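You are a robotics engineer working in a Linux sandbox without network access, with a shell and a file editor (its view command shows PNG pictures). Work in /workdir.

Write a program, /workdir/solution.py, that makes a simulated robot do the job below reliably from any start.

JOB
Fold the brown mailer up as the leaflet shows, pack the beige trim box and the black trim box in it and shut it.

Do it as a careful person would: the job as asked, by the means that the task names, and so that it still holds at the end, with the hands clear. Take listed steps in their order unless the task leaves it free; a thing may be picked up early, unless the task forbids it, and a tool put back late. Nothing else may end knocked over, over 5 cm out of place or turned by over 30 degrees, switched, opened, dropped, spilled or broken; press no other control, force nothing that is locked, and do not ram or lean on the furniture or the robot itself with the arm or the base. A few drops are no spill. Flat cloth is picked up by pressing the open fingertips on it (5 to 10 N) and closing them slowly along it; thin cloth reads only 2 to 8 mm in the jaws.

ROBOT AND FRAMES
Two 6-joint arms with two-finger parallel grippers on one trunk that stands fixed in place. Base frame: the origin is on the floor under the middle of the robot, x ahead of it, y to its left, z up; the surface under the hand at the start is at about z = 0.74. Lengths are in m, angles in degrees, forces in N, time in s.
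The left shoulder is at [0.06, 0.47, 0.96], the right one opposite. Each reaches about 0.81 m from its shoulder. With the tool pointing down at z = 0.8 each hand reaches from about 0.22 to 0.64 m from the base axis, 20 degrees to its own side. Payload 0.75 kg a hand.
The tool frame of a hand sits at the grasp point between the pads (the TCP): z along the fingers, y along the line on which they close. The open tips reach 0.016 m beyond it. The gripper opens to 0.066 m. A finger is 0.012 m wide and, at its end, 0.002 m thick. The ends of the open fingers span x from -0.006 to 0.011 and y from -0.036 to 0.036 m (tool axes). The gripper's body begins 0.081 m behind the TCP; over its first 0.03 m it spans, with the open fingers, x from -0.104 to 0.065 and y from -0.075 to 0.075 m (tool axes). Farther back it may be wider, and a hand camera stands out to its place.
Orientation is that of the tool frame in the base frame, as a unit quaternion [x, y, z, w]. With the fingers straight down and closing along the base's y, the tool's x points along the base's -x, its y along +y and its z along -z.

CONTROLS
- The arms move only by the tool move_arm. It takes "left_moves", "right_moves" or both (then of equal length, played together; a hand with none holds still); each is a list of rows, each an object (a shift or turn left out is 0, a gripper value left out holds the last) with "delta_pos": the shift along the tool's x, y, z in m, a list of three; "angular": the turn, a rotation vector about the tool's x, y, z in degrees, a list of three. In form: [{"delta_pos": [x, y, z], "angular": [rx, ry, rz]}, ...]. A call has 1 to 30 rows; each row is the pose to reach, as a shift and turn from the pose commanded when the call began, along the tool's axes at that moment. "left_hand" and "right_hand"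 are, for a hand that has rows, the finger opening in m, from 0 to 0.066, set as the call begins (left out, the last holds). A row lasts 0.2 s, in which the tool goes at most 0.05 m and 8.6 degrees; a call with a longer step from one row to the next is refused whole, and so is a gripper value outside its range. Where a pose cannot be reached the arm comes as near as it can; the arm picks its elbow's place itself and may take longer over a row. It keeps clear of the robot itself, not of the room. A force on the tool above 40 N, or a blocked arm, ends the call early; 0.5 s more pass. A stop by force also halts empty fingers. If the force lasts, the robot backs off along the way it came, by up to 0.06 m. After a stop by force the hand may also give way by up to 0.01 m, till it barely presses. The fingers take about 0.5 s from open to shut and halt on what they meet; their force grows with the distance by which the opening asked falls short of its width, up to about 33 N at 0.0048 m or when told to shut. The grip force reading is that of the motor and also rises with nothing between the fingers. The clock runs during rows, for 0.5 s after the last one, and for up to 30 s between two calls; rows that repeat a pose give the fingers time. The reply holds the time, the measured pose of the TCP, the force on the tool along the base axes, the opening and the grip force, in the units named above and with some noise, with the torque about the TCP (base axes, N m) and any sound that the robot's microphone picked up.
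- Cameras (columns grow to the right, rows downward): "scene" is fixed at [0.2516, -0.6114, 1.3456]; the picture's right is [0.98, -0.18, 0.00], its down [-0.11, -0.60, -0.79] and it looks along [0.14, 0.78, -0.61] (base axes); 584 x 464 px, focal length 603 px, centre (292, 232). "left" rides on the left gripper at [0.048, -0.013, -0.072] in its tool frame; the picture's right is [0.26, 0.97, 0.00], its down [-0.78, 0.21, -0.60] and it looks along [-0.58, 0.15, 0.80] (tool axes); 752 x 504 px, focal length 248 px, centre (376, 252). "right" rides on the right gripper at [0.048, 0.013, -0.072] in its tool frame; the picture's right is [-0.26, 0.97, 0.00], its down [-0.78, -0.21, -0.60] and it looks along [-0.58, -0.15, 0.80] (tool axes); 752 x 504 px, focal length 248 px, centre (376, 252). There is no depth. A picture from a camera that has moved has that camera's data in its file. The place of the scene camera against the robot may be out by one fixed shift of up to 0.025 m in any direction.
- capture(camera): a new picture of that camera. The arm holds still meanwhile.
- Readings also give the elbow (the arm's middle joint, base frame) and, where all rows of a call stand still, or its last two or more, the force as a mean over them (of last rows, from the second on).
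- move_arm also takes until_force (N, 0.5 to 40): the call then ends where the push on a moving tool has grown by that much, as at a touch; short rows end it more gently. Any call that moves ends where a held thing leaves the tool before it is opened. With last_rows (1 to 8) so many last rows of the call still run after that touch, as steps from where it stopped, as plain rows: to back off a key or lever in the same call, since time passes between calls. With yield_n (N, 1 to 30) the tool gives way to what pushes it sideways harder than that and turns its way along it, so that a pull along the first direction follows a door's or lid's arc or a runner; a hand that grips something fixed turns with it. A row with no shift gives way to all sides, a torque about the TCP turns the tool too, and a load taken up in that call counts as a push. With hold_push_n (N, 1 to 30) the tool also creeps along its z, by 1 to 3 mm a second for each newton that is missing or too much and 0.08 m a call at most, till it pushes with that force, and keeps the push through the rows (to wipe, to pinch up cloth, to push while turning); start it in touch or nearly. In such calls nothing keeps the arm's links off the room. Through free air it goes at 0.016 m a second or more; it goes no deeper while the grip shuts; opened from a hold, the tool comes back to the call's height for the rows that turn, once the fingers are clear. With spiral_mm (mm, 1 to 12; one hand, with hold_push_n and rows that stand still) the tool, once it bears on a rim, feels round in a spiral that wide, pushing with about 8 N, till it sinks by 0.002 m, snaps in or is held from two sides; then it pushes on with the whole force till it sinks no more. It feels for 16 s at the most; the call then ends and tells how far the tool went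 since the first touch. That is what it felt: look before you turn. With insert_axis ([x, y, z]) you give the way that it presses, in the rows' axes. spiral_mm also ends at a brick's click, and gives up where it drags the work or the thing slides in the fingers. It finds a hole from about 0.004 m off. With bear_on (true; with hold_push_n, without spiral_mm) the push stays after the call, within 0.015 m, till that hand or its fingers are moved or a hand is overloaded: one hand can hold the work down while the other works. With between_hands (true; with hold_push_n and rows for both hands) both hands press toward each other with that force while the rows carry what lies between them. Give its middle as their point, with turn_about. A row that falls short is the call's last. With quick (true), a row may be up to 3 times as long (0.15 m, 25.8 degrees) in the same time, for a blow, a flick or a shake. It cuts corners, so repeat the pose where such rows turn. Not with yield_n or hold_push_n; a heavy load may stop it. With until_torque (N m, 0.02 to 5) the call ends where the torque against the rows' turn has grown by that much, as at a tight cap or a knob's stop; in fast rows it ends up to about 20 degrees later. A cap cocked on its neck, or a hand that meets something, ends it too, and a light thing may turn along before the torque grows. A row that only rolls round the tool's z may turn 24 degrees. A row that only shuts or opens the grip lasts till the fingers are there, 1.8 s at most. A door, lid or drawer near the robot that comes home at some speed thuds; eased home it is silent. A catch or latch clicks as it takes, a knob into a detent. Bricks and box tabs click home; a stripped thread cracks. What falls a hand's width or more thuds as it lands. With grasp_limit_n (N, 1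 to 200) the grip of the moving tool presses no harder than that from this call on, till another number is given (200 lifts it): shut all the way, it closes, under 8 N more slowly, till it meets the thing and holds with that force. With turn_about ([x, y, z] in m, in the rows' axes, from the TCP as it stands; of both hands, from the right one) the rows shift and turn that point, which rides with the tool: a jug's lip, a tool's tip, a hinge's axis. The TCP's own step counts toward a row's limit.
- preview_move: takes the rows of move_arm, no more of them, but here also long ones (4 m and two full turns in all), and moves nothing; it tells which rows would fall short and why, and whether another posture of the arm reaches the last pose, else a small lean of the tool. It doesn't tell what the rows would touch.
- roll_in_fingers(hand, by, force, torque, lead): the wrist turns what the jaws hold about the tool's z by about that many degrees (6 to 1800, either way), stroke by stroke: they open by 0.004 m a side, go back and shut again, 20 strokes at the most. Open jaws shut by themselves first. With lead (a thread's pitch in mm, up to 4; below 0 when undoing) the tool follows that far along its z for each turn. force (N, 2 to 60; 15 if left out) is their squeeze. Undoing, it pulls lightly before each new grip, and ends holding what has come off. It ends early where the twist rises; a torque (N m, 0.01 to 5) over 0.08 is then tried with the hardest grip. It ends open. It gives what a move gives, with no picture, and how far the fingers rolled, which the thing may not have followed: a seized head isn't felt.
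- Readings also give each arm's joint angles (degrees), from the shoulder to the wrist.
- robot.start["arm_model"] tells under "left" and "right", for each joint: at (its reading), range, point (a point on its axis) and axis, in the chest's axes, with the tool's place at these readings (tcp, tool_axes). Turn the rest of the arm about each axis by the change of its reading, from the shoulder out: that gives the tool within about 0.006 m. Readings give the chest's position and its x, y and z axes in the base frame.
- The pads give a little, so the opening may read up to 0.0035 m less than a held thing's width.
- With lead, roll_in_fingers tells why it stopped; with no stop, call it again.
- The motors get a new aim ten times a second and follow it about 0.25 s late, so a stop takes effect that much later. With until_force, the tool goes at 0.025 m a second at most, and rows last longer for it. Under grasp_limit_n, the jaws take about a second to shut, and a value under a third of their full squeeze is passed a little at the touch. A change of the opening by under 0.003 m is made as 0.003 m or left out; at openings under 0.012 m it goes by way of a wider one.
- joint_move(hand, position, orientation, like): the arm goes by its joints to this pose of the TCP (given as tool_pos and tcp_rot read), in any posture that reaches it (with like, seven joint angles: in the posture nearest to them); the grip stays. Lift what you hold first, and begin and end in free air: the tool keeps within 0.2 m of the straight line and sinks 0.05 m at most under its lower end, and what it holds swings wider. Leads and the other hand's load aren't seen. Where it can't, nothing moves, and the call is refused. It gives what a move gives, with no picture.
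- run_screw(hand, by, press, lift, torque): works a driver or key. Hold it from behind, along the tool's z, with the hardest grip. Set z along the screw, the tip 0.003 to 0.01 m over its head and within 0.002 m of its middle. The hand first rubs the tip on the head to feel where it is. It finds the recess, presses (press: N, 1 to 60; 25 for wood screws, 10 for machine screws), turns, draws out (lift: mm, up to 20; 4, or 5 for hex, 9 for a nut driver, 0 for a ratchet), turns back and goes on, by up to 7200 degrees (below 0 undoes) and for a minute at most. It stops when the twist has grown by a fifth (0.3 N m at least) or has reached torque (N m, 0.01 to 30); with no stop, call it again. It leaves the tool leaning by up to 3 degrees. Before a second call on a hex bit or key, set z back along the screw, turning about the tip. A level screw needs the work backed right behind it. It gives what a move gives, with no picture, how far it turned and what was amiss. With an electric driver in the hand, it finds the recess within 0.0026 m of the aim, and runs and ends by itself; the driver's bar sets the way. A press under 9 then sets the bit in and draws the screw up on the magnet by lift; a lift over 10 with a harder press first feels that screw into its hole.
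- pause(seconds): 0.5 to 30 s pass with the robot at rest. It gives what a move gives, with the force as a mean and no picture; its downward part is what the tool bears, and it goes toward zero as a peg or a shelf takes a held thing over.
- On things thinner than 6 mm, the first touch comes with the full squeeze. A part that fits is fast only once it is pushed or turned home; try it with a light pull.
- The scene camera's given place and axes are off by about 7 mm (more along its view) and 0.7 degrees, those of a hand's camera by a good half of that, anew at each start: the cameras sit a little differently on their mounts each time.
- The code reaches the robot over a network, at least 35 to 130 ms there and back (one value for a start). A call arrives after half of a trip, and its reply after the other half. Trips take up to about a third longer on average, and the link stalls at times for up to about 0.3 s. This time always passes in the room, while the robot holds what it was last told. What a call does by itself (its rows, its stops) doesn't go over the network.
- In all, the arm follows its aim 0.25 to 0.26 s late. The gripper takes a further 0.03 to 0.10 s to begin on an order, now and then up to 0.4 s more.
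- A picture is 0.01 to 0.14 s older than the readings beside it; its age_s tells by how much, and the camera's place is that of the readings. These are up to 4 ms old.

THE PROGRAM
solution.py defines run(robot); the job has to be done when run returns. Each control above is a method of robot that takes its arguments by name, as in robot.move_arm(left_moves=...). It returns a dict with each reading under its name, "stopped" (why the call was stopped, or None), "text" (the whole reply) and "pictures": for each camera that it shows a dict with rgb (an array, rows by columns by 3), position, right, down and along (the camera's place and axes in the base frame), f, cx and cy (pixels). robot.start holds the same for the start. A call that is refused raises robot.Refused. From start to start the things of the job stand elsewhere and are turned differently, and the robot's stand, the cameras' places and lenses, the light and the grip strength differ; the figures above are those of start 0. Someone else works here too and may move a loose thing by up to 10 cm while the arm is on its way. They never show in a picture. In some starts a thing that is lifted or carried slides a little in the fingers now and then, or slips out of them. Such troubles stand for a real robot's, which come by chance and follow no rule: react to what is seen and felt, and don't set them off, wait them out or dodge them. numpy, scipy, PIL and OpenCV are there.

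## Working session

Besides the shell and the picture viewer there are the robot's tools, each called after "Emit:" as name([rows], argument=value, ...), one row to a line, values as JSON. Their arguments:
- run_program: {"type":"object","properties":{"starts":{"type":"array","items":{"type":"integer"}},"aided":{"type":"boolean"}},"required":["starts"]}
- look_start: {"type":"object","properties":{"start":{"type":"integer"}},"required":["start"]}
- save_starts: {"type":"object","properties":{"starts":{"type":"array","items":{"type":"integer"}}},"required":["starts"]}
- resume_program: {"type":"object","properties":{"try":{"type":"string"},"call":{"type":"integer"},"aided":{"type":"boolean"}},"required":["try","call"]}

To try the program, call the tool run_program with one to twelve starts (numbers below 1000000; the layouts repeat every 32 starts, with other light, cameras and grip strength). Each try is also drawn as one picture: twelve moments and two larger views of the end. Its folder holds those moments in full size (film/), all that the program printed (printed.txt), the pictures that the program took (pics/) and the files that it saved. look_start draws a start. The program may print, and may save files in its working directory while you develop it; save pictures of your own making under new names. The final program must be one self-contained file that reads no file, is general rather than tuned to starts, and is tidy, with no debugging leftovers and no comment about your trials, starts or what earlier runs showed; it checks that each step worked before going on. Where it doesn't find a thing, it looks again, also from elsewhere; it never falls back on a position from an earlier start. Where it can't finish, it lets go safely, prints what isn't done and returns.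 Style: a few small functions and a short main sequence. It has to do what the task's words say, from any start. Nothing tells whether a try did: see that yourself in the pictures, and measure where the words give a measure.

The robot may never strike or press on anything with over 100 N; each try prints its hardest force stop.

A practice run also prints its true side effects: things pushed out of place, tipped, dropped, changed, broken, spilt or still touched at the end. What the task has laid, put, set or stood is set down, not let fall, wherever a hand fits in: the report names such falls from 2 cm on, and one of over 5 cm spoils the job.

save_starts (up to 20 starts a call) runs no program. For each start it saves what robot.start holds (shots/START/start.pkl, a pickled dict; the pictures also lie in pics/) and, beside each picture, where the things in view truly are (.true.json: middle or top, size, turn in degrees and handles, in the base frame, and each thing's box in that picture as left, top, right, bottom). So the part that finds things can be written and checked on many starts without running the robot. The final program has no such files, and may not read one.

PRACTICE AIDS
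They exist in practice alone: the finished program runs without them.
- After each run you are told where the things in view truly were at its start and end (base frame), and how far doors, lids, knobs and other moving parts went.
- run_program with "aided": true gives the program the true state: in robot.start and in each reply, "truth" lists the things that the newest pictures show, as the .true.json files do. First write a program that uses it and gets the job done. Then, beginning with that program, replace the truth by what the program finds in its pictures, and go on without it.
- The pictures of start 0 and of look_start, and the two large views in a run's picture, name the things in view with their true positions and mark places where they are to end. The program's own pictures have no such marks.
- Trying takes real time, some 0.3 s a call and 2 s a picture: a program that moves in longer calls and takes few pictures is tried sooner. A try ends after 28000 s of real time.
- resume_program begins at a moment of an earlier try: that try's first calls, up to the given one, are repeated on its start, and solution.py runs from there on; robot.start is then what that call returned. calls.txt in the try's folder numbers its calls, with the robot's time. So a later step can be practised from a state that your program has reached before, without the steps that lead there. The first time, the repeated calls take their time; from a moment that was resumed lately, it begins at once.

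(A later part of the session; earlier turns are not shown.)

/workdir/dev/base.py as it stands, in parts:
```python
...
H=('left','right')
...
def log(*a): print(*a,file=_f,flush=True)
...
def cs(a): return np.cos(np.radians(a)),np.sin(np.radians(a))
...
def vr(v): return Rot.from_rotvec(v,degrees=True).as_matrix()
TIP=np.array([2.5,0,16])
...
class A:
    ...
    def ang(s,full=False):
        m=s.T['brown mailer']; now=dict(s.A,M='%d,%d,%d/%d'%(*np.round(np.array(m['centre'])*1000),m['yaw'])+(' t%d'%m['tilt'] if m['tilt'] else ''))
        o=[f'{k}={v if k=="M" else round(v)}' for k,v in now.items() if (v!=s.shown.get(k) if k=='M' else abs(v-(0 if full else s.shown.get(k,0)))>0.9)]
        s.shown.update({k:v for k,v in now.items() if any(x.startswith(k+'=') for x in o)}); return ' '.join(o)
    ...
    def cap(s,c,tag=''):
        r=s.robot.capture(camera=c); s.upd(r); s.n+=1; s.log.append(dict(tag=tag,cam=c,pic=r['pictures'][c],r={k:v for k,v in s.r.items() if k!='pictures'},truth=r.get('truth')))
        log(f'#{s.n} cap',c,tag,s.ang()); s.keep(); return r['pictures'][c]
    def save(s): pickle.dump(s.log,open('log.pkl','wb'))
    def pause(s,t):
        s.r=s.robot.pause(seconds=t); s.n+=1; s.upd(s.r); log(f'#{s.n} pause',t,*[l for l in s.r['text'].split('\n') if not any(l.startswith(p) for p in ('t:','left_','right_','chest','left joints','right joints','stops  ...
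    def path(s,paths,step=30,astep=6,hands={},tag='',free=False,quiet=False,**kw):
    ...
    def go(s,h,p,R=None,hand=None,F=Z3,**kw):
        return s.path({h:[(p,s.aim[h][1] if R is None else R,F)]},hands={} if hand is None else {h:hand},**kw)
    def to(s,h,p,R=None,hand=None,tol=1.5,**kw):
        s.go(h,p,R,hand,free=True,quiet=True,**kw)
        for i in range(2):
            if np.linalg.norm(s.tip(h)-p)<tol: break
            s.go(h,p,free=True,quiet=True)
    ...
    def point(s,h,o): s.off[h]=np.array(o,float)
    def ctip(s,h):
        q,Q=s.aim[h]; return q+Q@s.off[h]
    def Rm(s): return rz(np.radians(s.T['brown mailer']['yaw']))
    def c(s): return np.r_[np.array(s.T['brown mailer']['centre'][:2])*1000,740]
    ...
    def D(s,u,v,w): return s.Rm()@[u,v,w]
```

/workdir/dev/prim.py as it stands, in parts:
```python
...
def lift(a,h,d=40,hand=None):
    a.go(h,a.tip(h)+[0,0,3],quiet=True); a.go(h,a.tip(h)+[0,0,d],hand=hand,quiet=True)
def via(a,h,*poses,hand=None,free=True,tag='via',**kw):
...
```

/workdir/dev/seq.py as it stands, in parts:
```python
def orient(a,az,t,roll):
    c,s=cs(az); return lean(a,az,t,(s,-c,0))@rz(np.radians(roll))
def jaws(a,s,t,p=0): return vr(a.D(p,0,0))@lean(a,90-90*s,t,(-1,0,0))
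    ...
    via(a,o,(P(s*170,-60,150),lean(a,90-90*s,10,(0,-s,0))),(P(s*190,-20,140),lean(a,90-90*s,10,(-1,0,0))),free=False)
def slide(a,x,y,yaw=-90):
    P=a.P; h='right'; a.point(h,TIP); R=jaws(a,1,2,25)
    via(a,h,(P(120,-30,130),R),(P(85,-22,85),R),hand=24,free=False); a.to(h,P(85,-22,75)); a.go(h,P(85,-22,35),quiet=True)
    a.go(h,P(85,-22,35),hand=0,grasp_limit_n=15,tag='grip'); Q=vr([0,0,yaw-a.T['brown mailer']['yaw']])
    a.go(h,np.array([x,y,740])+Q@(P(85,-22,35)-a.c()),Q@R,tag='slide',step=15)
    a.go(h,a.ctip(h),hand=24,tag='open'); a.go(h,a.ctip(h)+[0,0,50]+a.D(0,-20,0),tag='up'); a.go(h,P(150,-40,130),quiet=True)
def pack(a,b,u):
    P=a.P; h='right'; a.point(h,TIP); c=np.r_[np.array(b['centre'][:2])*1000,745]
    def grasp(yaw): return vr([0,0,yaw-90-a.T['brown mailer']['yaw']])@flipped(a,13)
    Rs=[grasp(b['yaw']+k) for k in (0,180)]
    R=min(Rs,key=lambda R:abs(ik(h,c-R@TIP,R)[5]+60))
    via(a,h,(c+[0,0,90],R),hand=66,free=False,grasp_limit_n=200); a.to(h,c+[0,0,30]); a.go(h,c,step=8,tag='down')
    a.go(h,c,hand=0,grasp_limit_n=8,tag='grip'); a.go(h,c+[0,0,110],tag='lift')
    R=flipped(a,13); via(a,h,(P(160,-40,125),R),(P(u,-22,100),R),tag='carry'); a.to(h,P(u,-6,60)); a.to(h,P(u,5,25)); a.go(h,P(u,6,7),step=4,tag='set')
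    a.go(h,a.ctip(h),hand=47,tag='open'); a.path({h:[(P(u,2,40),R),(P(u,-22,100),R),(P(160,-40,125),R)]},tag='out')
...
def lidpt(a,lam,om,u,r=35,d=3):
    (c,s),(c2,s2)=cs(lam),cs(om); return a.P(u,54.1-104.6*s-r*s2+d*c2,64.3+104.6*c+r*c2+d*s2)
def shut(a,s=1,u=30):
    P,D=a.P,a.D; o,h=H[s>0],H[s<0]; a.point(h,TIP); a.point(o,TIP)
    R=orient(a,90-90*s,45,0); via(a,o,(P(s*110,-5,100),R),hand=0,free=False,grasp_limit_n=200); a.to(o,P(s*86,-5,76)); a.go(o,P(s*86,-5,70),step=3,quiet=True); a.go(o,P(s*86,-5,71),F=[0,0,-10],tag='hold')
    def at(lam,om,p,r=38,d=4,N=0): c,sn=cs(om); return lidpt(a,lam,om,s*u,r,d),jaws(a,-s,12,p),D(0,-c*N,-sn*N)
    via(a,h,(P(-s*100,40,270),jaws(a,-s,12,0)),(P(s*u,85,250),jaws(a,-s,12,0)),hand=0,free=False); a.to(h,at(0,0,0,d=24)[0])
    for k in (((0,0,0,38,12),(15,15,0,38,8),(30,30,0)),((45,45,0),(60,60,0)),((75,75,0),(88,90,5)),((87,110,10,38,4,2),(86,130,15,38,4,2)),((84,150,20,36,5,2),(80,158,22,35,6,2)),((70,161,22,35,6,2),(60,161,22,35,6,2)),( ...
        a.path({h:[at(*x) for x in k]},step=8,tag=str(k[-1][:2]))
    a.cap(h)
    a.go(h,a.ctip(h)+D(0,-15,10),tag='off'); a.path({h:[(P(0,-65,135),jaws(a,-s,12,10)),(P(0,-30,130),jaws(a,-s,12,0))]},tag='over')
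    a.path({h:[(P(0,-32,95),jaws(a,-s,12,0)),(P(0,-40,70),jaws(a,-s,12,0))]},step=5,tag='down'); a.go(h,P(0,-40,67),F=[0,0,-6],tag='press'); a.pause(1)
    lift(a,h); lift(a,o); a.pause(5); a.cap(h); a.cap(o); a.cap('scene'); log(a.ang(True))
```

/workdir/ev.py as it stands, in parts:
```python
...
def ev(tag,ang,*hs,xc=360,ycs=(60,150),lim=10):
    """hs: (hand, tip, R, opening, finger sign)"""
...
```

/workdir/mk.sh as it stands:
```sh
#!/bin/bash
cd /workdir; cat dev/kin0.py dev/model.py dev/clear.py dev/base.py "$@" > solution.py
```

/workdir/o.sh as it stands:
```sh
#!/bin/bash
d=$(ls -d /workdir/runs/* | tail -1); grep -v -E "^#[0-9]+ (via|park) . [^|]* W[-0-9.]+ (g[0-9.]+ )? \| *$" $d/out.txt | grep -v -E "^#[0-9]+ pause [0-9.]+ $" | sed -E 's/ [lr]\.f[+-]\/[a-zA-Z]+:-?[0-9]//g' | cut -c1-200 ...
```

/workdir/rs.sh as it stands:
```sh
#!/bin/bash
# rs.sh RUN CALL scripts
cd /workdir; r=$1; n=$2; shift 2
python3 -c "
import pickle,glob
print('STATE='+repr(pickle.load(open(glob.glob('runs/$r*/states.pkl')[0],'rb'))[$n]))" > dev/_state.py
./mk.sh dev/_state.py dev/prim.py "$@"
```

Emit:
resume_program(try="070_start18", call=476, aided=true)

```text
start 18: the program ran to its end; ended at 1070 s after 60 calls; force stops 0; side effects: ml box right side is still touched; picture: runs/071_start18/film.png
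truly, at the start (base frame, m): brown mailer middle [0.35, 0.003, 0.741], turned -99.0 degrees; trim box middle [0.355, -0.294, 0.75], turned -82.0 degrees; brown mailer inside top [0.354, 0.003, 0.743], turned -99.0 degrees; trim box middle [0.471, -0.305, 0.75], turned 148.0 degrees; brown mailer front wall middle [0.265, 0.017, 0.741], turned to 0.0 degrees (shut 90.0, open 0.0); brown mailer back wall middle [0.434, -0.01, 0.741], turned to -0.0 degrees (shut 90.0, open 0.0); brown mailer left outer wall middle [0.368, 0.122, 0.741], turned to -0.0 degrees (shut 90.0, open 0.0); brown mailer right outer wall middle [0.331, -0.115, 0.741], turned to -0.0 degrees (shut 90.0, open 0.0); brown mailer left front ear middle [0.283, 0.124, 0.741], turned to -0.0 degrees (shut 90.0, open 0.0); brown mailer left back ear middle [0.449, 0.098, 0.741], turned to 0.0 degrees (shut 90.0, open 0.0); brown mailer right front ear middle [0.25, -0.091, 0.741], turned to -0.0 degrees (shut 90.0, open 0.0); brown mailer right back ear middle [0.416, -0.117, 0.741], turned to 0.0 degrees (shut 90.0, open 0.0); brown mailer left wall top middle [0.373, 0.156, 0.741], turned to 0.0 degrees (shut 90.0, open 0.0); brown mailer right wall top middle [0.326, -0.15, 0.741], turned to 0.0 degrees (shut 90.0, open 0.0); brown mailer lid middle [0.517, -0.023, 0.741], turned to -0.0 degrees (shut 90.0, open 0.0); brown mailer left inner wall middle [0.379, 0.19, 0.741], turned to 0.0 degrees (shut 90.0, open 0.0)
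truly, at the end (base frame, m): brown mailer middle [0.41, 0.028, 0.741], turned -93.0 degrees; brown mailer inside top [0.414, 0.028, 0.743], turned -93.0 degrees; brown mailer right wall top middle [0.405, -0.057, 0.805], turned to 81.3 degrees (shut 90.0, open 0.0); brown mailer right outer wall middle [0.405, -0.061, 0.773], turned to 89.7 degrees (shut 90.0, open 0.0); brown mailer right inner wall middle [0.406, -0.053, 0.775], turned to 98.0 degrees (shut 90.0, open 0.0); brown mailer right lid wing middle [0.432, -0.049, 0.855], turned to 92.9 degrees (shut 90.0, open 0.0); brown mailer right front ear middle [0.375, -0.056, 0.772], turned to 89.5 degrees (shut 90.0, open 0.0); brown mailer right back ear middle [0.435, -0.059, 0.772], turned to 89.5 degrees (shut 90.0, open 0.0); brown mailer lid middle [0.459, 0.025, 0.857], turned to 5.5 degrees (shut 90.0, open 0.0); brown mailer front wall middle [0.355, 0.031, 0.773], turned to 89.5 degrees (shut 90.0, open 0.0); brown mailer back wall middle [0.464, 0.025, 0.773], turned to 89.9 degrees (shut 90.0, open 0.0); brown mailer tuck flap middle [0.452, 0.026, 0.937], turned to -1.3 degrees (shut 90.0, open 0.0); brown mailer left wall top middle [0.414, 0.113, 0.805], turned to 82.8 degrees (shut 90.0, open 0.0); brown mailer left inner wall middle [0.414, 0.109, 0.774], turned to 97.2 degrees (shut 90.0, open 0.0); brown mailer left front ear middle [0.384, 0.114, 0.772], turned to 89.5 degrees (shut 90.0, open 0.0); brown mailer left outer wall middle [0.414, 0.116, 0.773], turned to 89.6 degrees (shut 90.0, open 0.0)
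truly, parts that move: brown mailer front wall turns from 90 (shut) to 0 (open) degrees: 0 at the start, 0 to 89.5 on the way, 89.5 at the end; brown mailer back wall turns from 90 (shut) to 0 (open) degrees: -0 at the start, -0 to 91.2 on the way, 89.9 at the end; brown mailer left outer wall turns from 90 (shut) to 0 (open) degrees: -0 at the start, -0 to 89.7 on the way, 89.6 at the end; brown mailer right outer wall turns from 90 (shut) to 0 (open) degrees: -0 at the start, -0 to 89.7 on the way, 89.7 at the end; brown mailer left front ear turns from 90 (shut) to 0 (open) degrees: -0 at the start, -0 to 89.5 on the way, 89.5 at the end; brown mailer left back ear turns from 90 (shut) to 0 (open) degrees: 0 at the start, 0 to 89.5 on the way, 89.5 at the end; brown mailer right front ear turns from 90 (shut) to 0 (open) degrees: -0 at the start, -0 to 89.5 on the way, 89.5 at the end; brown mailer right back ear turns from 90 (shut) to 0 (open) degrees: 0 at the start, 0 to 89.5 on the way, 89.5 at the end
```

```bash
cd /workdir; ./o.sh 70
```

```text
#477 via r (183 -40 146) e(2 -2 2) F(4 -3 1) W0.0 g47.2 front=89 back=91 outerL=90 outerR=90 fearL=90 bearL=90 fearR=90 bearR=90 topL=83 topR=81 lid=6 innerL=97 wingL=82 innerR=98 wingR=22 M=405,30,74
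#484 mast l (-28 39 208) e(-1 -1 -1) F(-7 -9 -0) W0.6 g2.1 tuck=-6 M=401,31,741/-94 |
#485 mast l (-27 55 208) e(1 -3 1) F(-6 -8 7) W-0.3 g1.9 lid=5 tuck=-1 M=401,31,745/-94 t4 | 
#491 sweep r (101 22 120) e(0 1 -0) F(-3 10 -4) W2.7 wingR=64 |
#492 sweep r (53 26 131) e(-0 2 5) F(7 -8 2) W0.5 lid=6 wingR=135 M=401,31,746/-94 t4 |
#493 pinch r (46 54 128) e(4 11 4) F(-4 9 0) W2.8 g10.3 wingR=169 M=402,31,745/-94 t4 |
#494 pause 1 lid=5 M=402,31,745/-94 t3
#495 open r (45 29 123) e(-0 1 1) F(-8 7 -4) W0.6 g60.1 wingR=93 M=401,31,744/-94 t3 |
#496 out r (116 21 161) e(-2 -2 1) F(-5 5 -4) W-0.1 g59.8 M=400,30,744/-96 t3 |
#498 via r (168 -22 164) e(1 0 3) F(0 1 -6) W1.1 g59.8  |
#499 via r (190 -8 172) e(0 2 2) F(0 1 -4) W1.4 g59.8  |
#501 unmast l (-29 47 208) e(1 1 -1) F(-1 -2 -4) W0.6 g50.1 M=409,25,741/-93 | 
#509 mast r (27 44 209) e(-1 -0 1) F(-3 3 5) W0.7 g2.0 tuck=-5 M=407,25,741/-93 |
#510 mast r (28 58 209) e(-0 -0 2) F(7 -6 8) W0.1 g1.9 lid=8 tuck=-2 M=407,25,747/-93 t6 | 
#512 via l (-118 74 111) e(3 -3 3) F(-3 -9 2) W-0.4 g66.0 M=408,25,747/-93 t6 | 
#516 sweep l (-99 20 121) e(2 -2 0) F(2 10 -4) W0.8  | 
#517 sweep l (-56 30 131) e(-2 6 5) F(-6 -8 3) W0.8 wingL=131 M=408,25,748/-93 t7 |
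#518 pinch l (-50 55 128) e(-8 12 4) F(2 11 0) W2.5 g9.1 wingL=168 tuck=-3 M=408,25,747/-93 t6 |
#520 open l (-49 29 122) e(-3 5 1) F(5 9 -5) W0.8 g60.2 lid=5 wingL=96 M=408,25,745/-93 t4 |
#521 out l (-118 24 162) e(0 1 3) F(3 8 -3) W-0.8 g59.7 M=407,26,745/-91 t3 |
#522 pause 2 lid=6 M=407,26,745/-91 t4
#523 via l (-180 -11 166) e(-3 3 3) F(0 3 -4) W1.4 g59.7  |
#524 via l (-193 -8 173) e(-3 2 3) F(0 2 -4) W1.3 g59.7  |
#526 unmast r (28 52 211) e(-1 -1 2) F(-3 2 -1) W0.6 g50.5 tuck=-1 M=410,28,741/-93 | 
#529 cap scene  
#536 hold r (87 -4 66) e(1 1 -5) F(-1 3 10) W-0.2  | 
UNREACH [493.31  -6.41 990.  ]
```

```bash
cd /workdir; sed -i 's/jaws(a,-s,12,/jaws(a,-s,28,/g; s/def shut(a,s=1,u=30)/def shut(a,s=1,u=20,start=True)/; s/^    R=orient(a,90-90\*s,45,0); via(a,o,(P(s\*110/    R=orient(a,90-90*s,45,0)\n    if start: via(a,o,(P(s*110/; s/(P(s\*u,85,250)/(P(s*u,78,245)/' dev/seq.py; cat > dev/r.py <<'EOF'
def run(robot):
    a=A(robot); P,D=a.P,a.D
    shut(a,start=False)
    a.save()
EOF
./rs.sh 071 536 dev/seq.py dev/r.py; grep -n -A3 "def shut" dev/seq.py
```

```text
185:def shut(a,s=1,u=20,start=True):
186-    P,D=a.P,a.D; o,h=H[s>0],H[s<0]; a.point(h,TIP); a.point(o,TIP)
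187-    R=orient(a,90-90*s,45,0)
188-    if start: via(a,o,(P(s*110,-5,100),R),hand=0,free=False,grasp_limit_n=200); a.to(o,P(s*86,-5,76)); a.go(o,P(s*86,-5,70),step=3,quiet=True); a.go(o,P(s*86,-5,71),F=[0,0,-10],tag='hold')
```

Emit:
resume_program(try="071_start18", call=536, aided=true)

```text
start 18: the program ran to its end; ended at 1070 s after 0 calls; force stops 0; side effects: ml box right side is still touched; picture: runs/072_start18/film.png
truly, at the start (base frame, m): brown mailer middle [0.35, 0.003, 0.741], turned -99.0 degrees; trim box middle [0.355, -0.294, 0.75], turned -82.0 degrees; brown mailer inside top [0.354, 0.003, 0.743], turned -99.0 degrees; trim box middle [0.471, -0.305, 0.75], turned 148.0 degrees; brown mailer front wall middle [0.265, 0.017, 0.741], turned to 0.0 degrees (shut 90.0, open 0.0); brown mailer back wall middle [0.434, -0.01, 0.741], turned to -0.0 degrees (shut 90.0, open 0.0); brown mailer left outer wall middle [0.368, 0.122, 0.741], turned to -0.0 degrees (shut 90.0, open 0.0); brown mailer right outer wall middle [0.331, -0.115, 0.741], turned to -0.0 degrees (shut 90.0, open 0.0); brown mailer left front ear middle [0.283, 0.124, 0.741], turned to -0.0 degrees (shut 90.0, open 0.0); brown mailer left back ear middle [0.449, 0.098, 0.741], turned to 0.0 degrees (shut 90.0, open 0.0); brown mailer right front ear middle [0.25, -0.091, 0.741], turned to -0.0 degrees (shut 90.0, open 0.0); brown mailer right back ear middle [0.416, -0.117, 0.741], turned to 0.0 degrees (shut 90.0, open 0.0); brown mailer left wall top middle [0.373, 0.156, 0.741], turned to 0.0 degrees (shut 90.0, open 0.0); brown mailer right wall top middle [0.326, -0.15, 0.741], turned to 0.0 degrees (shut 90.0, open 0.0); brown mailer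 lid middle [0.517, -0.023, 0.741], turned to -0.0 degrees (shut 90.0, open 0.0); brown mailer left inner wall middle [0.379, 0.19, 0.741], turned to 0.0 degrees (shut 90.0, open 0.0)
truly, at the end (base frame, m): brown mailer middle [0.41, 0.028, 0.741], turned -93.0 degrees; trim box middle [0.416, 0.057, 0.753], turned 3.0 degrees; brown mailer inside top [0.414, 0.028, 0.743], turned -93.0 degrees; trim box middle [0.418, 0.004, 0.753], turned 177.0 degrees; brown mailer right wall top middle [0.405, -0.057, 0.805], turned to 81.3 degrees (shut 90.0, open 0.0); brown mailer right outer wall middle [0.405, -0.061, 0.773], turned to 89.7 degrees (shut 90.0, open 0.0); brown mailer right inner wall middle [0.406, -0.053, 0.775], turned to 98.0 degrees (shut 90.0, open 0.0); brown mailer right lid wing middle [0.432, -0.049, 0.855], turned to 92.9 degrees (shut 90.0, open 0.0); brown mailer right back ear middle [0.435, -0.059, 0.772], turned to 89.5 degrees (shut 90.0, open 0.0); brown mailer lid middle [0.459, 0.025, 0.857], turned to 5.5 degrees (shut 90.0, open 0.0); brown mailer front wall middle [0.355, 0.031, 0.773], turned to 89.5 degrees (shut 90.0, open 0.0); brown mailer back wall middle [0.464, 0.025, 0.773], turned to 89.9 degrees (shut 90.0, open 0.0); brown mailer left lid wing middle [0.44, 0.101, 0.855], turned to 95.7 degrees (shut 90.0, open 0.0); brown mailer tuck flap middle [0.452, 0.026, 0.937], turned to -1.3 degrees (shut 90.0, open 0.0); brown mailer left wall top middle [0.414, 0.113, 0.805], turned to 82.8 degrees (shut 90.0, open 0.0); brown mailer left inner wall middle [0.414, 0.109, 0.774], turned to 97.2 degrees (shut 90.0, open 0.0)
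truly, parts that move: brown mailer front wall turns from 90 (shut) to 0 (open) degrees: 0 at the start, 0 to 89.5 on the way, 89.5 at the end; brown mailer back wall turns from 90 (shut) to 0 (open) degrees: -0 at the start, -0 to 90.6 on the way, 89.9 at the end; brown mailer left outer wall turns from 90 (shut) to 0 (open) degrees: -0 at the start, -0 to 89.6 on the way, 89.6 at the end; brown mailer right outer wall turns from 90 (shut) to 0 (open) degrees: -0 at the start, -0 to 89.7 on the way, 89.7 at the end; brown mailer left front ear turns from 90 (shut) to 0 (open) degrees: -0 at the start, -0 to 89.5 on the way, 89.5 at the end; brown mailer left back ear turns from 90 (shut) to 0 (open) degrees: 0 at the start, 0 to 89.5 on the way, 89.5 at the end; brown mailer right front ear turns from 90 (shut) to 0 (open) degrees: -0 at the start, -0 to 89.5 on the way, 89.5 at the end; brown mailer right back ear turns from 90 (shut) to 0 (open) degrees: 0 at the start, 0 to 89.5 on the way, 89.5 at the end
```

```bash
cd /workdir; ./o.sh 70
```

```text
UNREACH [486.85   3.95 985.  ]
```

```bash
cd /workdir; python3 - <<'EOF'
s=open('dev/seq.py').read()
i=s.index('def slide(a'); j=s.index('def pack(a')
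s=s[:i]+'''def slide(a,x,y,yaw=-90,s=1):
    P=a.P; h=H[s>0]; a.point(h,TIP); R=jaws(a,s,2,25)
    via(a,h,(P(s*150,-50,130),R),(P(s*85,-40,85),R),hand=24,free=False); a.to(h,P(s*85,-34,75)); a.go(h,P(s*85,-24,40),quiet=True)
    a.go(h,P(s*85,-24,40),hand=0,grasp_limit_n=15,tag='grip'); Q=vr([0,0,yaw-a.T['brown mailer']['yaw']])
    a.go(h,np.array([x,y,740])+Q@(P(s*85,-24,40)-a.c()),Q@R,tag='slide',step=15)
    a.go(h,a.ctip(h),hand=24,tag='open'); a.go(h,a.ctip(h)+[0,0,45]+a.D(0,-20,0),tag='up'); a.go(h,P(s*150,-50,130),quiet=True)
'''+s[j:]
open('dev/seq.py','w').write(s)
EOF
cat > dev/r.py <<'EOF'
def run(robot):
    a=A(robot); P,D=a.P,a.D
    slide(a,375,100,s=-1); a.cap('scene')
    shut(a)
    a.save()
EOF
./rs.sh 071 529 dev/seq.py dev/r.py
```

```text
(no output)
```

Emit:
resume_program(try="071_start18", call=529, aided=true)

```text
start 18: the program ran to its end; ended at 1114 s after 33 calls; force stops 0; side effects: ml box flap is still touched; picture: runs/073_start18/film.png
truly, at the start (base frame, m): brown mailer middle [0.35, 0.003, 0.741], turned -99.0 degrees; trim box middle [0.355, -0.294, 0.75], turned -82.0 degrees; brown mailer inside top [0.354, 0.003, 0.743], turned -99.0 degrees; trim box middle [0.471, -0.305, 0.75], turned 148.0 degrees; brown mailer front wall middle [0.265, 0.017, 0.741], turned to 0.0 degrees (shut 90.0, open 0.0); brown mailer back wall middle [0.434, -0.01, 0.741], turned to -0.0 degrees (shut 90.0, open 0.0); brown mailer left outer wall middle [0.368, 0.122, 0.741], turned to -0.0 degrees (shut 90.0, open 0.0); brown mailer right outer wall middle [0.331, -0.115, 0.741], turned to -0.0 degrees (shut 90.0, open 0.0); brown mailer left front ear middle [0.283, 0.124, 0.741], turned to -0.0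 degrees (shut 90.0, open 0.0); brown mailer left back ear middle [0.449, 0.098, 0.741], turned to 0.0 degrees (shut 90.0, open 0.0); brown mailer right front ear middle [0.25, -0.091, 0.741], turned to -0.0 degrees (shut 90.0, open 0.0); brown mailer right back ear middle [0.416, -0.117, 0.741], turned to 0.0 degrees (shut 90.0, open 0.0); brown mailer left wall top middle [0.373, 0.156, 0.741], turned to 0.0 degrees (shut 90.0, open 0.0); brown mailer right wall top middle [0.326, -0.15, 0.741], turned to 0.0 degrees (shut 90.0, open 0.0); brown mailer lid middle [0.517, -0.023, 0.741], turned to -0.0 degrees (shut 90.0, open 0.0); brown mailer left inner wall middle [0.379, 0.19, 0.741], turned to 0.0 degrees (shut 90.0, open 0.0)
truly, at the end (base frame, m): brown mailer middle [0.393, 0.108, 0.741], turned -84.0 degrees; brown mailer tuck flap middle [0.317, 0.1, 0.833], turned to 10.0 degrees (shut 90.0, open 0.0); brown mailer right wall top middle [0.402, 0.023, 0.805], turned to 81.3 degrees (shut 90.0, open 0.0); brown mailer right outer wall middle [0.402, 0.02, 0.773], turned to 89.6 degrees (shut 90.0, open 0.0); brown mailer front wall middle [0.34, 0.102, 0.773], turned to 90.7 degrees (shut 90.0, open 0.0); brown mailer lid middle [0.395, 0.108, 0.818], turned to 74.0 degrees (shut 90.0, open 0.0); brown mailer left lid wing middle [0.382, 0.182, 0.796], turned to 95.6 degrees (shut 90.0, open 0.0); brown mailer left wall top middle [0.385, 0.192, 0.805], turned to 82.9 degrees (shut 90.0, open 0.0); brown mailer left outer wall middle [0.385, 0.196, 0.773], turned to 89.7 degrees (shut 90.0, open 0.0); brown mailer back wall middle [0.446, 0.113, 0.773], turned to 91.2 degrees (shut 90.0, open 0.0); swatch rest middle [0.44, 0.44, 0.748], turned -90.0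 degrees; leather swatch middle [0.479, 0.44, 0.758], turned -90.0 degrees; leather swatch middle [0.557, 0.44, 0.758], turned -90.0 degrees
truly, parts that move: brown mailer front wall turns from 90 (shut) to 0 (open) degrees: 0 at the start, 0 to 90.9 on the way, 90.7 at the end; brown mailer back wall turns from 90 (shut) to 0 (open) degrees: -0 at the start, -0 to 91.2 on the way, 91.2 at the end; brown mailer left outer wall turns from 90 (shut) to 0 (open) degrees: -0 at the start, -0 to 89.7 on the way, 89.7 at the end; brown mailer right outer wall turns from 90 (shut) to 0 (open) degrees: -0 at the start, -0 to 89.6 on the way, 89.6 at the end; brown mailer left front ear turns from 90 (shut) to 0 (open) degrees: -0 at the start, -0 to 89.5 on the way, 89.5 at the end; brown mailer left back ear turns from 90 (shut) to 0 (open) degrees: 0 at the start, 0 to 89.5 on the way, 89.5 at the end; brown mailer right front ear turns from 90 (shut) to 0 (open) degrees: -0 at the start, -0 to 89.5 on the way, 89.5 at the end; brown mailer right back ear turns from 90 (shut) to 0 (open) degrees: 0 at the start, 0 to 89.5 on the way, 89.5 at the end
```

```bash
cd /workdir; ./o.sh 70
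```

```text
#530 via l (-85 -38 90) e(-0 2 5) F(-5 -4 2) W0.1 g23.7 front=90 back=90 outerL=90 outerR=90 fearL=90 bearL=90 fearR=90 bearR=90 topL=83 topR=81 lid=6 innerL=97 wingL=96 innerR=98 wingR=93 tuck=-1 M=4
#535 grip l (-84 -22 42) e(2 2 2) F(-6 -5 2) W-0.9 g8.9 M=410,27,741/-93 |
#536 slide l (-84 -22 42) e(3 1 2) F(6 4 -4) W-1.4 g8.9 M=373,98,742/-91 |
#537 open l (-85 -22 42) e(1 1 2) F(5 5 -5) W-1.1 g23.9 M=373,98,741/-91 | 
#538 up l (-88 -40 86) e(-1 4 1) F(5 4 -4) W1.1 g23.9  | 
#540 cap scene  
#547 hold r (91 -8 61) e(5 -3 -10) F(-1 0 8) W0.3  | 
#552 (30, 30) l (20 -10 192) e(-0 4 3) F(5 8 -0) W2.0 back=91 lid=27 tuck=3 |
#553 (60, 60) l (21 -63 146) e(1 5 7) F(1 3 2) W1.7 lid=54 |
#554 (88, 90) l (22 -86 76) e(2 2 4) F(-0 1 3) W1.4 lid=84 |
#555 (86, 130) l (24 -82 57) e(4 -0 7) F(-5 -2 8) W-0.9 q(43 8 13) front=90 lid=88 tuck=21 |
#556 (80, 158) l (26 -82 61) e(8 1 8) F(4 2 -2) W-0.8 q(86 0 -33) tuck=19 M=386,104,742/-85 |
#557 (60, 161) l (21 -62 88) e(0 2 2) F(-0 0 -4) W-1.0 q(157 -6 -100) lid=78 tuck=11 M=395,108,741/-83 |
#558 (50, 165) l (21 -42 104) e(1 1 5) F(-4 -4 2) W-1.3 q(166 -9 -110) lid=69 M=397,108,741/-83 |
#559 (66, 175) l (19 -46 79) e(-0 5 7) F(0 1 4) W1.0 q(149 -5 -92) lid=82 tuck=10 M=398,108,741/-83 |
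#560 cap left  
#561 off l (20 -63 84) e(1 1 2) F(6 2 -4) W0.8 q(147 -7 -88) lid=79 M=395,107,741/-83 |
#562 over l (9 -71 95) e(8 -43 -35) F(1 -1 -5) W-41.6 left hand out of reach, approached as far as the arm can: row 1 (row 1: joint 4 at its end (1 is at the shoulder); short by 0.01 m and 3.0 degrees
[ 40.12  17.49 105.93  33.25  40.1   26.95]
```

```bash
cd /workdir; python3 - <<'EOF'
s=open('dev/seq.py').read()
i=s.index('def shut(a')
s=s[:i]+'''def shut(a,s=1,u=20):
    P,D=a.P,a.D; o,h=H[s>0],H[s<0]; a.point(h,TIP); a.point(o,TIP)
    R=jaws(a,s,47); via(a,o,(P(s*115,-5,105),R),hand=0,free=False,grasp_limit_n=200); a.to(o,P(s*83,-5,76)); a.go(o,P(s*83,-5,68),step=3,quiet=True); a.go(o,P(s*83,-5,69),F=[0,0,-11],tag='hold')
    def at(lam,om,p,r=38,d=4,N=0): c,sn=cs(om); return lidpt(a,lam,om,s*u,r,d),jaws(a,-s,15-p*.9 if p else 15-lam/6,p),D(0,-c*N,-sn*N)
    via(a,h,(P(-s*100,40,270),jaws(a,-s,15,0)),(P(s*u,78,245),jaws(a,-s,15,0)),hand=0,free=False); a.to(h,at(0,0,0,d=24)[0])
    for k in (((0,0,0,38,12),(15,15,0,38,8),(30,30,0)),((45,45,0),(60,60,0)),((75,75,0),(88,90,14)),((87,110,16,38,4,3),(87,120,18,38,4,3)),((86,135,20,38,4,3),),((84,150,22,36,5,3),(80,158,22,35,6,3)),((70,161,22,35,6,3),),((60,161,22,35,6,3),),((48,158,22,35,6,2),(50,165,22,35,6,2)),((58,171,22,35,6,2),),((66,175,22,35,6,2),)):
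        a.path({h:[at(*x) for x in k]},step=8,tag=str(k[-1][:2]))
    a.cap(h); R=jaws(a,-s,0,0)
    a.go(h,a.ctip(h)+D(0,-15,10),tag='off'); a.path({h:[(P(0,-65,135),jaws(a,-s,0,10)),(P(0,-30,130),R)]},tag='over')
    a.path({h:[(P(0,-32,95),R),(P(0,-40,70),R)]},step=5,tag='down'); a.go(h,P(0,-40,67),F=[0,0,-6],tag='press'); a.pause(1)
    lift(a,h); lift(a,o); a.pause(5); a.cap(h); a.cap(o); a.cap('scene'); log(a.ang(True))
'''
open('dev/seq.py','w').write(s)
EOF
cat > dev/r.py <<'EOF'
def run(robot):
    a=A(robot); P,D=a.P,a.D
    shut(a)
    a.save()
EOF
./rs.sh 073 540 dev/seq.py dev/r.py
```

```text
(no output)
```

Emit:
resume_program(try="073_start18", call=540, aided=true)

```text
start 18: the program ran to its end; ended at 1126 s after 34 calls; force stops 0; side effects: ml box flap is still touched; picture: runs/074_start18/film.png
truly, at the start (base frame, m): brown mailer middle [0.35, 0.003, 0.741], turned -99.0 degrees; trim box middle [0.355, -0.294, 0.75], turned -82.0 degrees; brown mailer inside top [0.354, 0.003, 0.743], turned -99.0 degrees; trim box middle [0.471, -0.305, 0.75], turned 148.0 degrees; brown mailer front wall middle [0.265, 0.017, 0.741], turned to 0.0 degrees (shut 90.0, open 0.0); brown mailer back wall middle [0.434, -0.01, 0.741], turned to -0.0 degrees (shut 90.0, open 0.0); brown mailer left outer wall middle [0.368, 0.122, 0.741], turned to -0.0 degrees (shut 90.0, open 0.0); brown mailer right outer wall middle [0.331, -0.115, 0.741], turned to -0.0 degrees (shut 90.0, open 0.0); brown mailer left front ear middle [0.283, 0.124, 0.741], turned to -0.0 degrees (shut 90.0, open 0.0); brown mailer left back ear middle [0.449, 0.098, 0.741], turned to 0.0 degrees (shut 90.0, open 0.0); brown mailer right front ear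 middle [0.25, -0.091, 0.741], turned to -0.0 degrees (shut 90.0, open 0.0); brown mailer right back ear middle [0.416, -0.117, 0.741], turned to 0.0 degrees (shut 90.0, open 0.0); brown mailer left wall top middle [0.373, 0.156, 0.741], turned to 0.0 degrees (shut 90.0, open 0.0); brown mailer right wall top middle [0.326, -0.15, 0.741], turned to 0.0 degrees (shut 90.0, open 0.0); brown mailer lid middle [0.517, -0.023, 0.741], turned to -0.0 degrees (shut 90.0, open 0.0); brown mailer left inner wall middle [0.379, 0.19, 0.741], turned to 0.0 degrees (shut 90.0, open 0.0)
truly, at the end (base frame, m): brown mailer middle [0.378, 0.096, 0.741], turned -93.0 degrees; trim box middle [0.384, 0.125, 0.753], turned 3.0 degrees; trim box middle [0.386, 0.072, 0.753], turned 177.0 degrees; brown mailer tuck flap middle [0.308, 0.099, 0.852], turned to 13.0 degrees (shut 90.0, open 0.0); brown mailer right wall top middle [0.374, 0.011, 0.805], turned to 81.4 degrees (shut 90.0, open 0.0); brown mailer right lid wing middle [0.37, 0.02, 0.805], turned to 92.8 degrees (shut 90.0, open 0.0); brown mailer lid middle [0.383, 0.096, 0.826], turned to 64.9 degrees (shut 90.0, open 0.0); brown mailer right inner wall middle [0.374, 0.015, 0.775], turned to 97.9 degrees (shut 90.0, open 0.0); brown mailer right outer wall middle [0.374, 0.008, 0.773], turned to 89.6 degrees (shut 90.0, open 0.0); brown mailer front wall middle [0.325, 0.099, 0.773], turned to 90.6 degrees (shut 90.0, open 0.0); brown mailer left lid wing middle [0.377, 0.171, 0.805], turned to 95.7 degrees (shut 90.0, open 0.0); brown mailer left wall top middle [0.383, 0.181, 0.805], turned to 82.9 degrees (shut 90.0, open 0.0); brown mailer back wall middle [0.432, 0.093, 0.773], turned to 91.2 degrees (shut 90.0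, open 0.0); brown mailer left outer wall middle [0.383, 0.184, 0.773], turned to 89.7 degrees (shut 90.0, open 0.0); leather swatch middle [0.323, 0.44, 0.758], turned -90.0 degrees; leather swatch middle [0.401, 0.44, 0.758], turned -90.0 degrees
truly, parts that move: brown mailer front wall turns from 90 (shut) to 0 (open) degrees: 0 at the start, 0 to 91.2 on the way, 90.6 at the end; brown mailer back wall turns from 90 (shut) to 0 (open) degrees: -0 at the start, -0 to 91.2 on the way, 91.2 at the end; brown mailer left outer wall turns from 90 (shut) to 0 (open) degrees: -0 at the start, -0 to 89.7 on the way, 89.7 at the end; brown mailer right outer wall turns from 90 (shut) to 0 (open) degrees: -0 at the start, -0 to 89.6 on the way, 89.6 at the end; brown mailer left front ear turns from 90 (shut) to 0 (open) degrees: -0 at the start, -0 to 89.5 on the way, 89.5 at the end; brown mailer left back ear turns from 90 (shut) to 0 (open) degrees: 0 at the start, 0 to 89.5 on the way, 89.5 at the end; brown mailer right front ear turns from 90 (shut) to 0 (open) degrees: -0 at the start, -0 to -0 on the way, -0 at the end; brown mailer right back ear turns from 90 (shut) to 0 (open) degrees: 0 at the start, 0 to 89.5 on the way, 89.5 at the end
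```

```bash
cd /workdir; ./o.sh 70
```

```text
#541 via r (116 -5 105) e(1 -0 0) F(-0 0 3) W0.7 g0.0 front=90 back=90 outerL=90 outerR=90 fearL=90 bearL=90 fearR=90 bearR=90 topL=83 topR=81 lid=6 innerL=97 wingL=96 innerR=98 wingR=93 tuck=-1 M=373
#545 hold r (84 -6 65) e(1 -1 -4) F(-2 2 12) W-0.1 M=373,98,743/-91 t1 | 
#546 via l (17 78 246) e(-3 0 1) F(-8 -10 -4) W0.3 g0.0 M=373,98,742/-91 | 
#550 (30, 30) l (19 -10 188) e(-1 4 -2) F(8 9 1) W1.6 back=91 lid=28 tuck=3 |
#551 (60, 60) l (19 -61 141) e(-1 5 2) F(-0 1 4) W2.2 lid=56 M=372,98,742/-91 |
#552 (88, 90) l (19 -86 75) e(1 3 3) F(1 2 4) W1.5 lid=85 M=372,98,742/-90 |
#553 (87, 120) l (20 -84 56) e(-1 1 1) F(-8 -6 8) W-0.5 lid=87 tuck=21 M=372,98,741/-91 |
#554 (86, 135) l (20 -81 50) e(0 -0 2) F(-8 -7 7) W-1.4 front=91 tuck=35 M=373,98,741/-91 |
#555 (80, 158) l (24 -78 52) e(3 -6 -0) F(-3 -6 -1) W-4.7 M=378,96,741/-93 |
#556 (70, 161) l (19 -60 67) e(-1 2 -2) F(-1 -2 -3) W-2.1 back=90 tuck=19 |
#557 (60, 161) l (19 -51 84) e(-1 3 -2) F(0 -1 -5) W-1.7 lid=80 tuck=18 | l.rail/r.rail:27
#558 (50, 165) l (21 -39 100) e(1 2 0) F(-6 -4 2) W-1.6 lid=72 | l.rail/r.rail:16
#559 (58, 171) l (19 -41 90) e(-1 5 3) F(0 0 4) W0.5 lid=78 tuck=17 | l.rail/r.rail:16
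#560 (66, 175) l (19 -44 77) e(-1 7 4) F(2 2 3) W0.8 lid=85 | l.rail/r.rail:22
#561 cap left  
#562 off l (19 -64 80) e(-1 2 -2) F(7 4 -2) W1.0 lid=81 |
#563 over l (0 -31 130) e(0 -1 -0) F(-6 -6 -0) W-0.2 lid=53 M=378,96,742/-93 |
#564 down l (0 -38 72) e(0 2 2) F(1 2 4) W1.2 lid=85 M=378,96,741/-93 | l.rail/r.rail:27
#565 press l (-1 -39 67) e(-1 1 -0) F(-1 0 9) W0.9 lid=88 tuck=14 | l.rail/r.rail:27
#566 pause 1 tuck=13
#571 pause 5 back=91 lid=65
#572 cap left  
#573 cap right  
#574 cap scene  
front=91 back=91 outerL=90 outerR=90 fearL=90 bearL=90 fearR=90 bearR=90 topL=83 topR=81 lid=65 innerL=97 wingL=96 innerR=98 wingR=93 tuck=13
```

```bash
cd /workdir; cat > t12.py <<'EOF'
from ev import *
np.set_printoptions(suppress=True,precision=0,linewidth=200)
def side(s,lam,om,u=56,r=24,t=92):
    (c,sn),(c2,s2)=cs(lam),cs(om); d=np.array([0,-s2,c2]); tip=np.array([s*u,54.1-104.6*sn,64.3+104.6*c])+r*d
    ct,st=cs(t); z=-(np.array([s*st,0,0])+ct*d); x=d-z*(d@z); x/=np.linalg.norm(x)
    return tip,np.c_[x,np.cross(z,x),z]
for s,h in ((-1,'left'),(1,'right')):
  for lam,om in ((0,0),(0,60),(5,100),(20,132),(45,160),(62,174),(70,177)):
    tip,R=side(s,lam,om)
    ang=dict(front=90,back=90,outerL=90,outerR=90,fearL=90,bearL=90,fearR=90,bearR=90,topL=80,topR=80,innerL=100,innerR=100,wingL=94,wingR=94,lid=lam,tuck=om-lam)
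    ev(f'{h[0]} {lam} {om}',ang,(h,tip,R,2.6,0),xc=370,lim=8)
EOF
python3 t12.py
```

```text
l 0 0        l:q3=111,109,80,32 | l:q3=116,98,88,31 | l.f+/tuck:1 l.f-/tuck:1
l 0 60       l:q3=113,108,81,-30 | l:q3=119,96,88,-32 | l.f+/tuck:1 l.f+/wingL:5 l.f-/tuck:1
l 5 100      l:q3=115,108,80,-73 | l:q3=121,95,87,-75 | l.f+/tuck:1 l.f+/wingL:-0 l.f-/tuck:1
l 20 132     l:q3=120,110,80,-109 | l:q3=126,96,86,-112 | l.f+/tuck:1 l.f+/wingL:-1 l.f-/tuck:1
l 45 160     l:q3=125,114,82,-146 | l:q3=131,98,86,-149 | l.f+/tuck:1 l.f+/wingL:-1 l.f-/tuck:1
l 62 174     l:q3=126,116,83,-165 | l:q3=132,100,87,-169 | l.f+/tuck:1 l.f+/wingL:-1 l.f+/topL:8 l.f+/outerL:8 l.f-/tuck:1
l 70 177     l:q3=126,117,84,-170 | l:q3=132,100,88,-175 | l.f+/tuck:1 l.f+/wingL:-0 l.f+/topL:-1 l.f+/innerL:0 l.f+/fearL:-0 l.f+/outerL:-0 l.f-/tuck:1 l.f-/front:-1 l.f-/innerL:0 l.f-/topL:-0 l.f-/fearL:-0 l.f-/outerL:0
r 0 0        r:q3=96,119,69,36 | r:q3=78,122,58,42 | r.f+/tuck:0 r.f-/tuck:0 up:31
r 0 60       r:q3=98,118,69,-25 | r:q3=81,122,59,-20 | r.f+/tuck:0 r.f-/tuck:0 r.f-/wingR:5 up:37
r 5 100      r:q3=100,119,69,-68 | r:q3=83,123,59,-62 | r.f+/tuck:0 r.f-/tuck:0 r.f-/wingR:-1 up:43
r 20 132     r:q3=105,122,69,-104 | r:q3=88,126,59,-98 | r.f+/tuck:0 r.f-/tuck:0 r.f-/wingR:-1
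r 45 160     r:q3=109,128,71,-139 | r:q3=92,133,61,-134 | r.f+/tuck:0 r.f-/tuck:0 r.f-/wingR:-1
r 62 174     r:q3=110,131,73,-158 | r:q3=93,136,63,-152 | r.f+/tuck:0 r.f-/tuck:0 r.f-/wingR:-1 r.f-/topR:8 r.f-/outerR:8
r 70 177     r:q3=110,132,74,-162 | r:q3=93,137,64,-156 | r.f+/tuck:0 r.f+/front:-1 r.f+/topR:-0 r.f+/innerR:0 r.f+/fearR:-0 r.f+/outerR:0 r.f-/tuck:0 r.f-/wingR:-1 r.f-/innerR:0 r.f-/topR:-1 r.f-/fearR:-0 r.f-/outerR:-0
```

```bash
cd /workdir; cat >> dev/seq.py <<'EOF'
def side(a,s,lam,om,u=58,r=22,t=92):
    (c,sn),(c2,s2)=cs(lam),cs(om); d=np.array([0,-s2,c2]); tip=np.array([s*u,54.1-104.6*sn,64.3+104.6*c])+r*d
    ct,st=cs(t); z=-(np.array([s*st,0,0])+ct*d); x=d-z*(d@z); x/=np.linalg.norm(x)
    return a.P(*tip),a.Rm()@np.c_[x,np.cross(z,x),z]
def edge(a,s):
    P=a.P; h=H[s>0]; a.point(h,TIP); lam=a.A['back']+a.A['lid']-90; om=lam+a.A.get('tuck',0)
    via(a,h,(P(s*190,0,170),orient(a,90-90*s,40,180)),side(a,s,lam,om,160),hand=40,free=False,grasp_limit_n=200); a.to(h,side(a,s,lam,om,90)[0]); a.to(h,side(a,s,lam,om)[0])
    a.go(h,a.ctip(h),hand=0,grasp_limit_n=25,tag='edge')
def shut2(a):
    P,D=a.P,a.D; s=-1; o,h='right','left'; a.point(o,TIP)
    R=jaws(a,1,47); via(a,o,(P(115,-5,105),R),hand=0,free=False,grasp_limit_n=200); a.to(o,P(83,-5,76)); a.go(o,P(83,-5,68),step=3,quiet=True); a.go(o,P(83,-5,69),F=[0,0,-11],tag='hold')
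    edge(a,s)
    for k in ((6,30),(10,70),(20,110),(35,145),(48,165),(56,172),(62,174),(67,175)): a.go(h,*side(a,s,*k),tag=str(k),step=8)
    a.cap(h)
    a.go(h,a.ctip(h)+D(0,-3,0),hand=8,tag='open'); a.go(h,a.ctip(h)+D(-40,0,0),tag='out',step=10); a.pause(2); a.cap(h); a.go(h,a.ctip(h)+D(-60,0,40),tag='out')
    R=jaws(a,-1,20,0)
    via(a,h,(P(-150,-20,170),orient(a,180,50,0)),(P(-20,-30,140),R),hand=0,free=False)
    a.path({h:[(P(-20,-32,95),R),(P(-20,-38,70),R)]},step=5,tag='down'); a.go(h,P(-20,-38,67),F=[0,0,-6],tag='press'); a.pause(1)
    lift(a,h,60); lift(a,o); a.pause(5); a.cap(h); a.cap(o); a.cap('scene'); log(a.ang(True))
EOF
cat > dev/r.py <<'EOF'
def run(robot):
    a=A(robot); P,D=a.P,a.D
    shut2(a)
    a.save()
EOF
./rs.sh 073 540 dev/seq.py dev/r.py
```

```text
(no output)
```

Emit:
resume_program(try="073_start18", call=540, aided=true)

```text
start 18: the program ran to its end; ended at 1131 s after 30 calls; force stops 0; side effects: ml box flap is still touched; ml box left side is still touched; picture: runs/075_start18/film.png
truly, at the start (base frame, m): brown mailer middle [0.35, 0.003, 0.741], turned -99.0 degrees; trim box middle [0.355, -0.294, 0.75], turned -82.0 degrees; brown mailer inside top [0.354, 0.003, 0.743], turned -99.0 degrees; trim box middle [0.471, -0.305, 0.75], turned 148.0 degrees; brown mailer front wall middle [0.265, 0.017, 0.741], turned to 0.0 degrees (shut 90.0, open 0.0); brown mailer back wall middle [0.434, -0.01, 0.741], turned to -0.0 degrees (shut 90.0, open 0.0); brown mailer left outer wall middle [0.368, 0.122, 0.741], turned to -0.0 degrees (shut 90.0, open 0.0); brown mailer right outer wall middle [0.331, -0.115, 0.741], turned to -0.0 degrees (shut 90.0, open 0.0); brown mailer left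 front ear middle [0.283, 0.124, 0.741], turned to -0.0 degrees (shut 90.0, open 0.0); brown mailer left back ear middle [0.449, 0.098, 0.741], turned to 0.0 degrees (shut 90.0, open 0.0); brown mailer right front ear middle [0.25, -0.091, 0.741], turned to -0.0 degrees (shut 90.0, open 0.0); brown mailer right back ear middle [0.416, -0.117, 0.741], turned to 0.0 degrees (shut 90.0, open 0.0); brown mailer left wall top middle [0.373, 0.156, 0.741], turned to 0.0 degrees (shut 90.0, open 0.0); brown mailer right wall top middle [0.326, -0.15, 0.741], turned to 0.0 degrees (shut 90.0, open 0.0); brown mailer lid middle [0.517, -0.023, 0.741], turned to -0.0 degrees (shut 90.0, open 0.0); brown mailer left inner wall middle [0.379, 0.19, 0.741], turned to 0.0 degrees (shut 90.0, open 0.0)
truly, at the end (base frame, m): brown mailer middle [0.705, 0.303, 0.841], turned -37.0 degrees; brown mailer tuck flap middle [0.592, 0.216, 0.798], turned to -0.8 degrees (shut 90.0, open 0.0); brown mailer left lid wing middle [0.614, 0.28, 0.887], turned to 95.6 degrees (shut 90.0, open 0.0); brown mailer left wall top middle [0.616, 0.291, 0.896], turned to 82.9 degrees (shut 90.0, open 0.0); brown mailer lid middle [0.654, 0.226, 0.848], turned to 54.8 degrees (shut 90.0, open 0.0); brown mailer left inner wall middle [0.637, 0.314, 0.895], turned to 97.3 degrees (shut 90.0, open 0.0); brown mailer left outer wall middle [0.633, 0.318, 0.899], turned to 90.4 degrees (shut 90.0, open 0.0); brown mailer front wall middle [0.658, 0.3, 0.8], turned to 90.5 degrees (shut 90.0, open 0.0); brown mailer back wall middle [0.714, 0.257, 0.881], turned to 90.9 degrees (shut 90.0, open 0.0); brown mailer right lid wing middle [0.704, 0.212, 0.788], turned to 92.2 degrees (shut 90.0, open 0.0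); brown mailer right outer wall middle [0.739, 0.238, 0.782], turned to 90.4 degrees (shut 90.0, open 0.0); leather swatch middle [0.557, 0.44, 0.758], turned -90.0 degrees; leather swatch middle [0.479, 0.44, 0.758], turned -90.0 degrees; swatch rest middle [0.44, 0.44, 0.748], turned -90.0 degrees; leather swatch middle [0.401, 0.44, 0.758], turned -90.0 degrees; leather swatch middle [0.323, 0.44, 0.758], turned -90.0 degrees
truly, parts that move: brown mailer front wall turns from 90 (shut) to 0 (open) degrees: 0 at the start, 0 to 91.2 on the way, 90.5 at the end; brown mailer back wall turns from 90 (shut) to 0 (open) degrees: -0 at the start, -0 to 91.2 on the way, 90.9 at the end; brown mailer left outer wall turns from 90 (shut) to 0 (open) degrees: -0 at the start, -0 to 90.4 on the way, 90.4 at the end; brown mailer right outer wall turns from 90 (shut) to 0 (open) degrees: -0 at the start, -0 to 90.4 on the way, 90.4 at the end; brown mailer left front ear turns from 90 (shut) to 0 (open) degrees: -0 at the start, -0 to 89.5 on the way, 89.5 at the end; brown mailer left back ear turns from 90 (shut) to 0 (open) degrees: 0 at the start, 0 to 90 on the way, 90 at the end; brown mailer right front ear turns from 90 (shut) to 0 (open) degrees: -0 at the start, -0 to -0 on the way, -0 at the end; brown mailer right back ear turns from 90 (shut) to 0 (open) degrees: 0 at the start, 0 to 0 on the way, 0 at the end
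```

```bash
cd /workdir; ./o.sh 70
```

```text
#541 via r (116 -5 105) e(1 -0 0) F(-0 0 3) W0.7 g0.0 front=90 back=90 outerL=90 outerR=90 fearL=90 bearL=90 fearR=90 bearR=90 topL=83 topR=81 lid=6 innerL=97 wingL=96 innerR=98 wingR=93 tuck=-1 M=373
#545 hold r (84 -6 65) e(1 -1 -4) F(-2 2 12) W-0.1 M=373,98,743/-91 t1 | 
#546 via l (-155 33 189) e(0 -0 1) F(1 -5 4) W-1.5 g39.9 M=373,98,742/-91 | 
#552 edge l (-58 43 190) e(0 1 -0) F(-2 -5 4) W0.8 g2.0 tuck=0 |
#553 (6, 30) l (-58 30 187) e(0 -2 -0) F(-0 4 -4) W0.6 g2.1 lid=8 tuck=21 |
#554 (10, 70) l (-58 12 175) e(1 -4 -0) F(-1 3 -0) W0.0 g2.1 lid=12 tuck=57 M=373,97,742/-91 |
#555 (20, 110) l (-59 -1 155) e(-1 1 -0) F(-3 2 4) W1.4 g2.0 lid=18 tuck=91 |
#556 (35, 145) l (-56 -29 130) e(1 -3 -2) F(-2 -1 4) W-0.3 g3.1 lid=39 wingL=95 tuck=98 M=378,97,744/-93 t2 |
#557 (48, 165) l (-52 -44 111) e(4 -6 -2) F(-2 -7 3) W-1.8 g4.0 lid=54 M=383,97,747/-96 t4 |
#558 (56, 172) l (-52 -47 100) e(4 -5 -1) F(-2 -7 4) W-2.0 g4.1 q(103 87 -157) front=90 lid=61 M=387,97,748/-98 t4 |
#559 (62, 174) l (-55 -47 95) e(4 -2 3) F(-1 -5 6) W-1.8 g4.3 q(101 88 -159) lid=63 M=390,95,746/-99 t3 |
#560 (67, 175) l (-58 -47 89) e(0 2 6) F(-3 -4 8) W0.3 g4.9 q(100 88 -160) M=392,93,743/-101 t1 |
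#561 cap left  
#562 open l (-56 -54 85) e(1 1 2) F(-0 4 -0) W-0.1 g9.8 q(100 88 -160) lid=62 wingL=96 tuck=88 M=394,92,741/-103 |
#563 out l (-60 -55 84) e(6 -3 1) F(1 -1 -0) W-3.4 g8.6 q(94 90 -160) stopped in row 4 (left hand): the held thing left the tool; the commanded pose is now the measured one M=405,126,742/-97 |
#565 cap left  back=91
#566 out l (-61 -88 123) e(3 -2 -1) F(0 4 -8) W-1.1 g8.6 q(84 93 -156) lid=36 tuck=87 M=443,179,765/-97 t26 | 
#567 via l (-43 -158 146) e(-2 2 5) F(-1 1 1) W2.0 g2.0 topR=82 lid=43 tuck=18 M=588,248,843/-77 t81 | 
#568 via l (-61 -167 143) e(-0 -0 3) F(-3 -1 -1) W0.9 g2.0 lid=38 tuck=-2 M=588,246,846/-56 t91 | 
#569 down l (-87 -138 102) e(1 -8 7) F(-11 -6 8) W-1.8 g2.0 lid=56 tuck=0 M=696,303,843/-34 t90 | 
#570 down l (-84 -141 95) e(6 4 25) F(-8 1 24) W1.8 g2.6 lid=55 tuck=-1 M=705,303,841/-37 t90 | 
UNREACH left [645.14 281.14 822.64]
```

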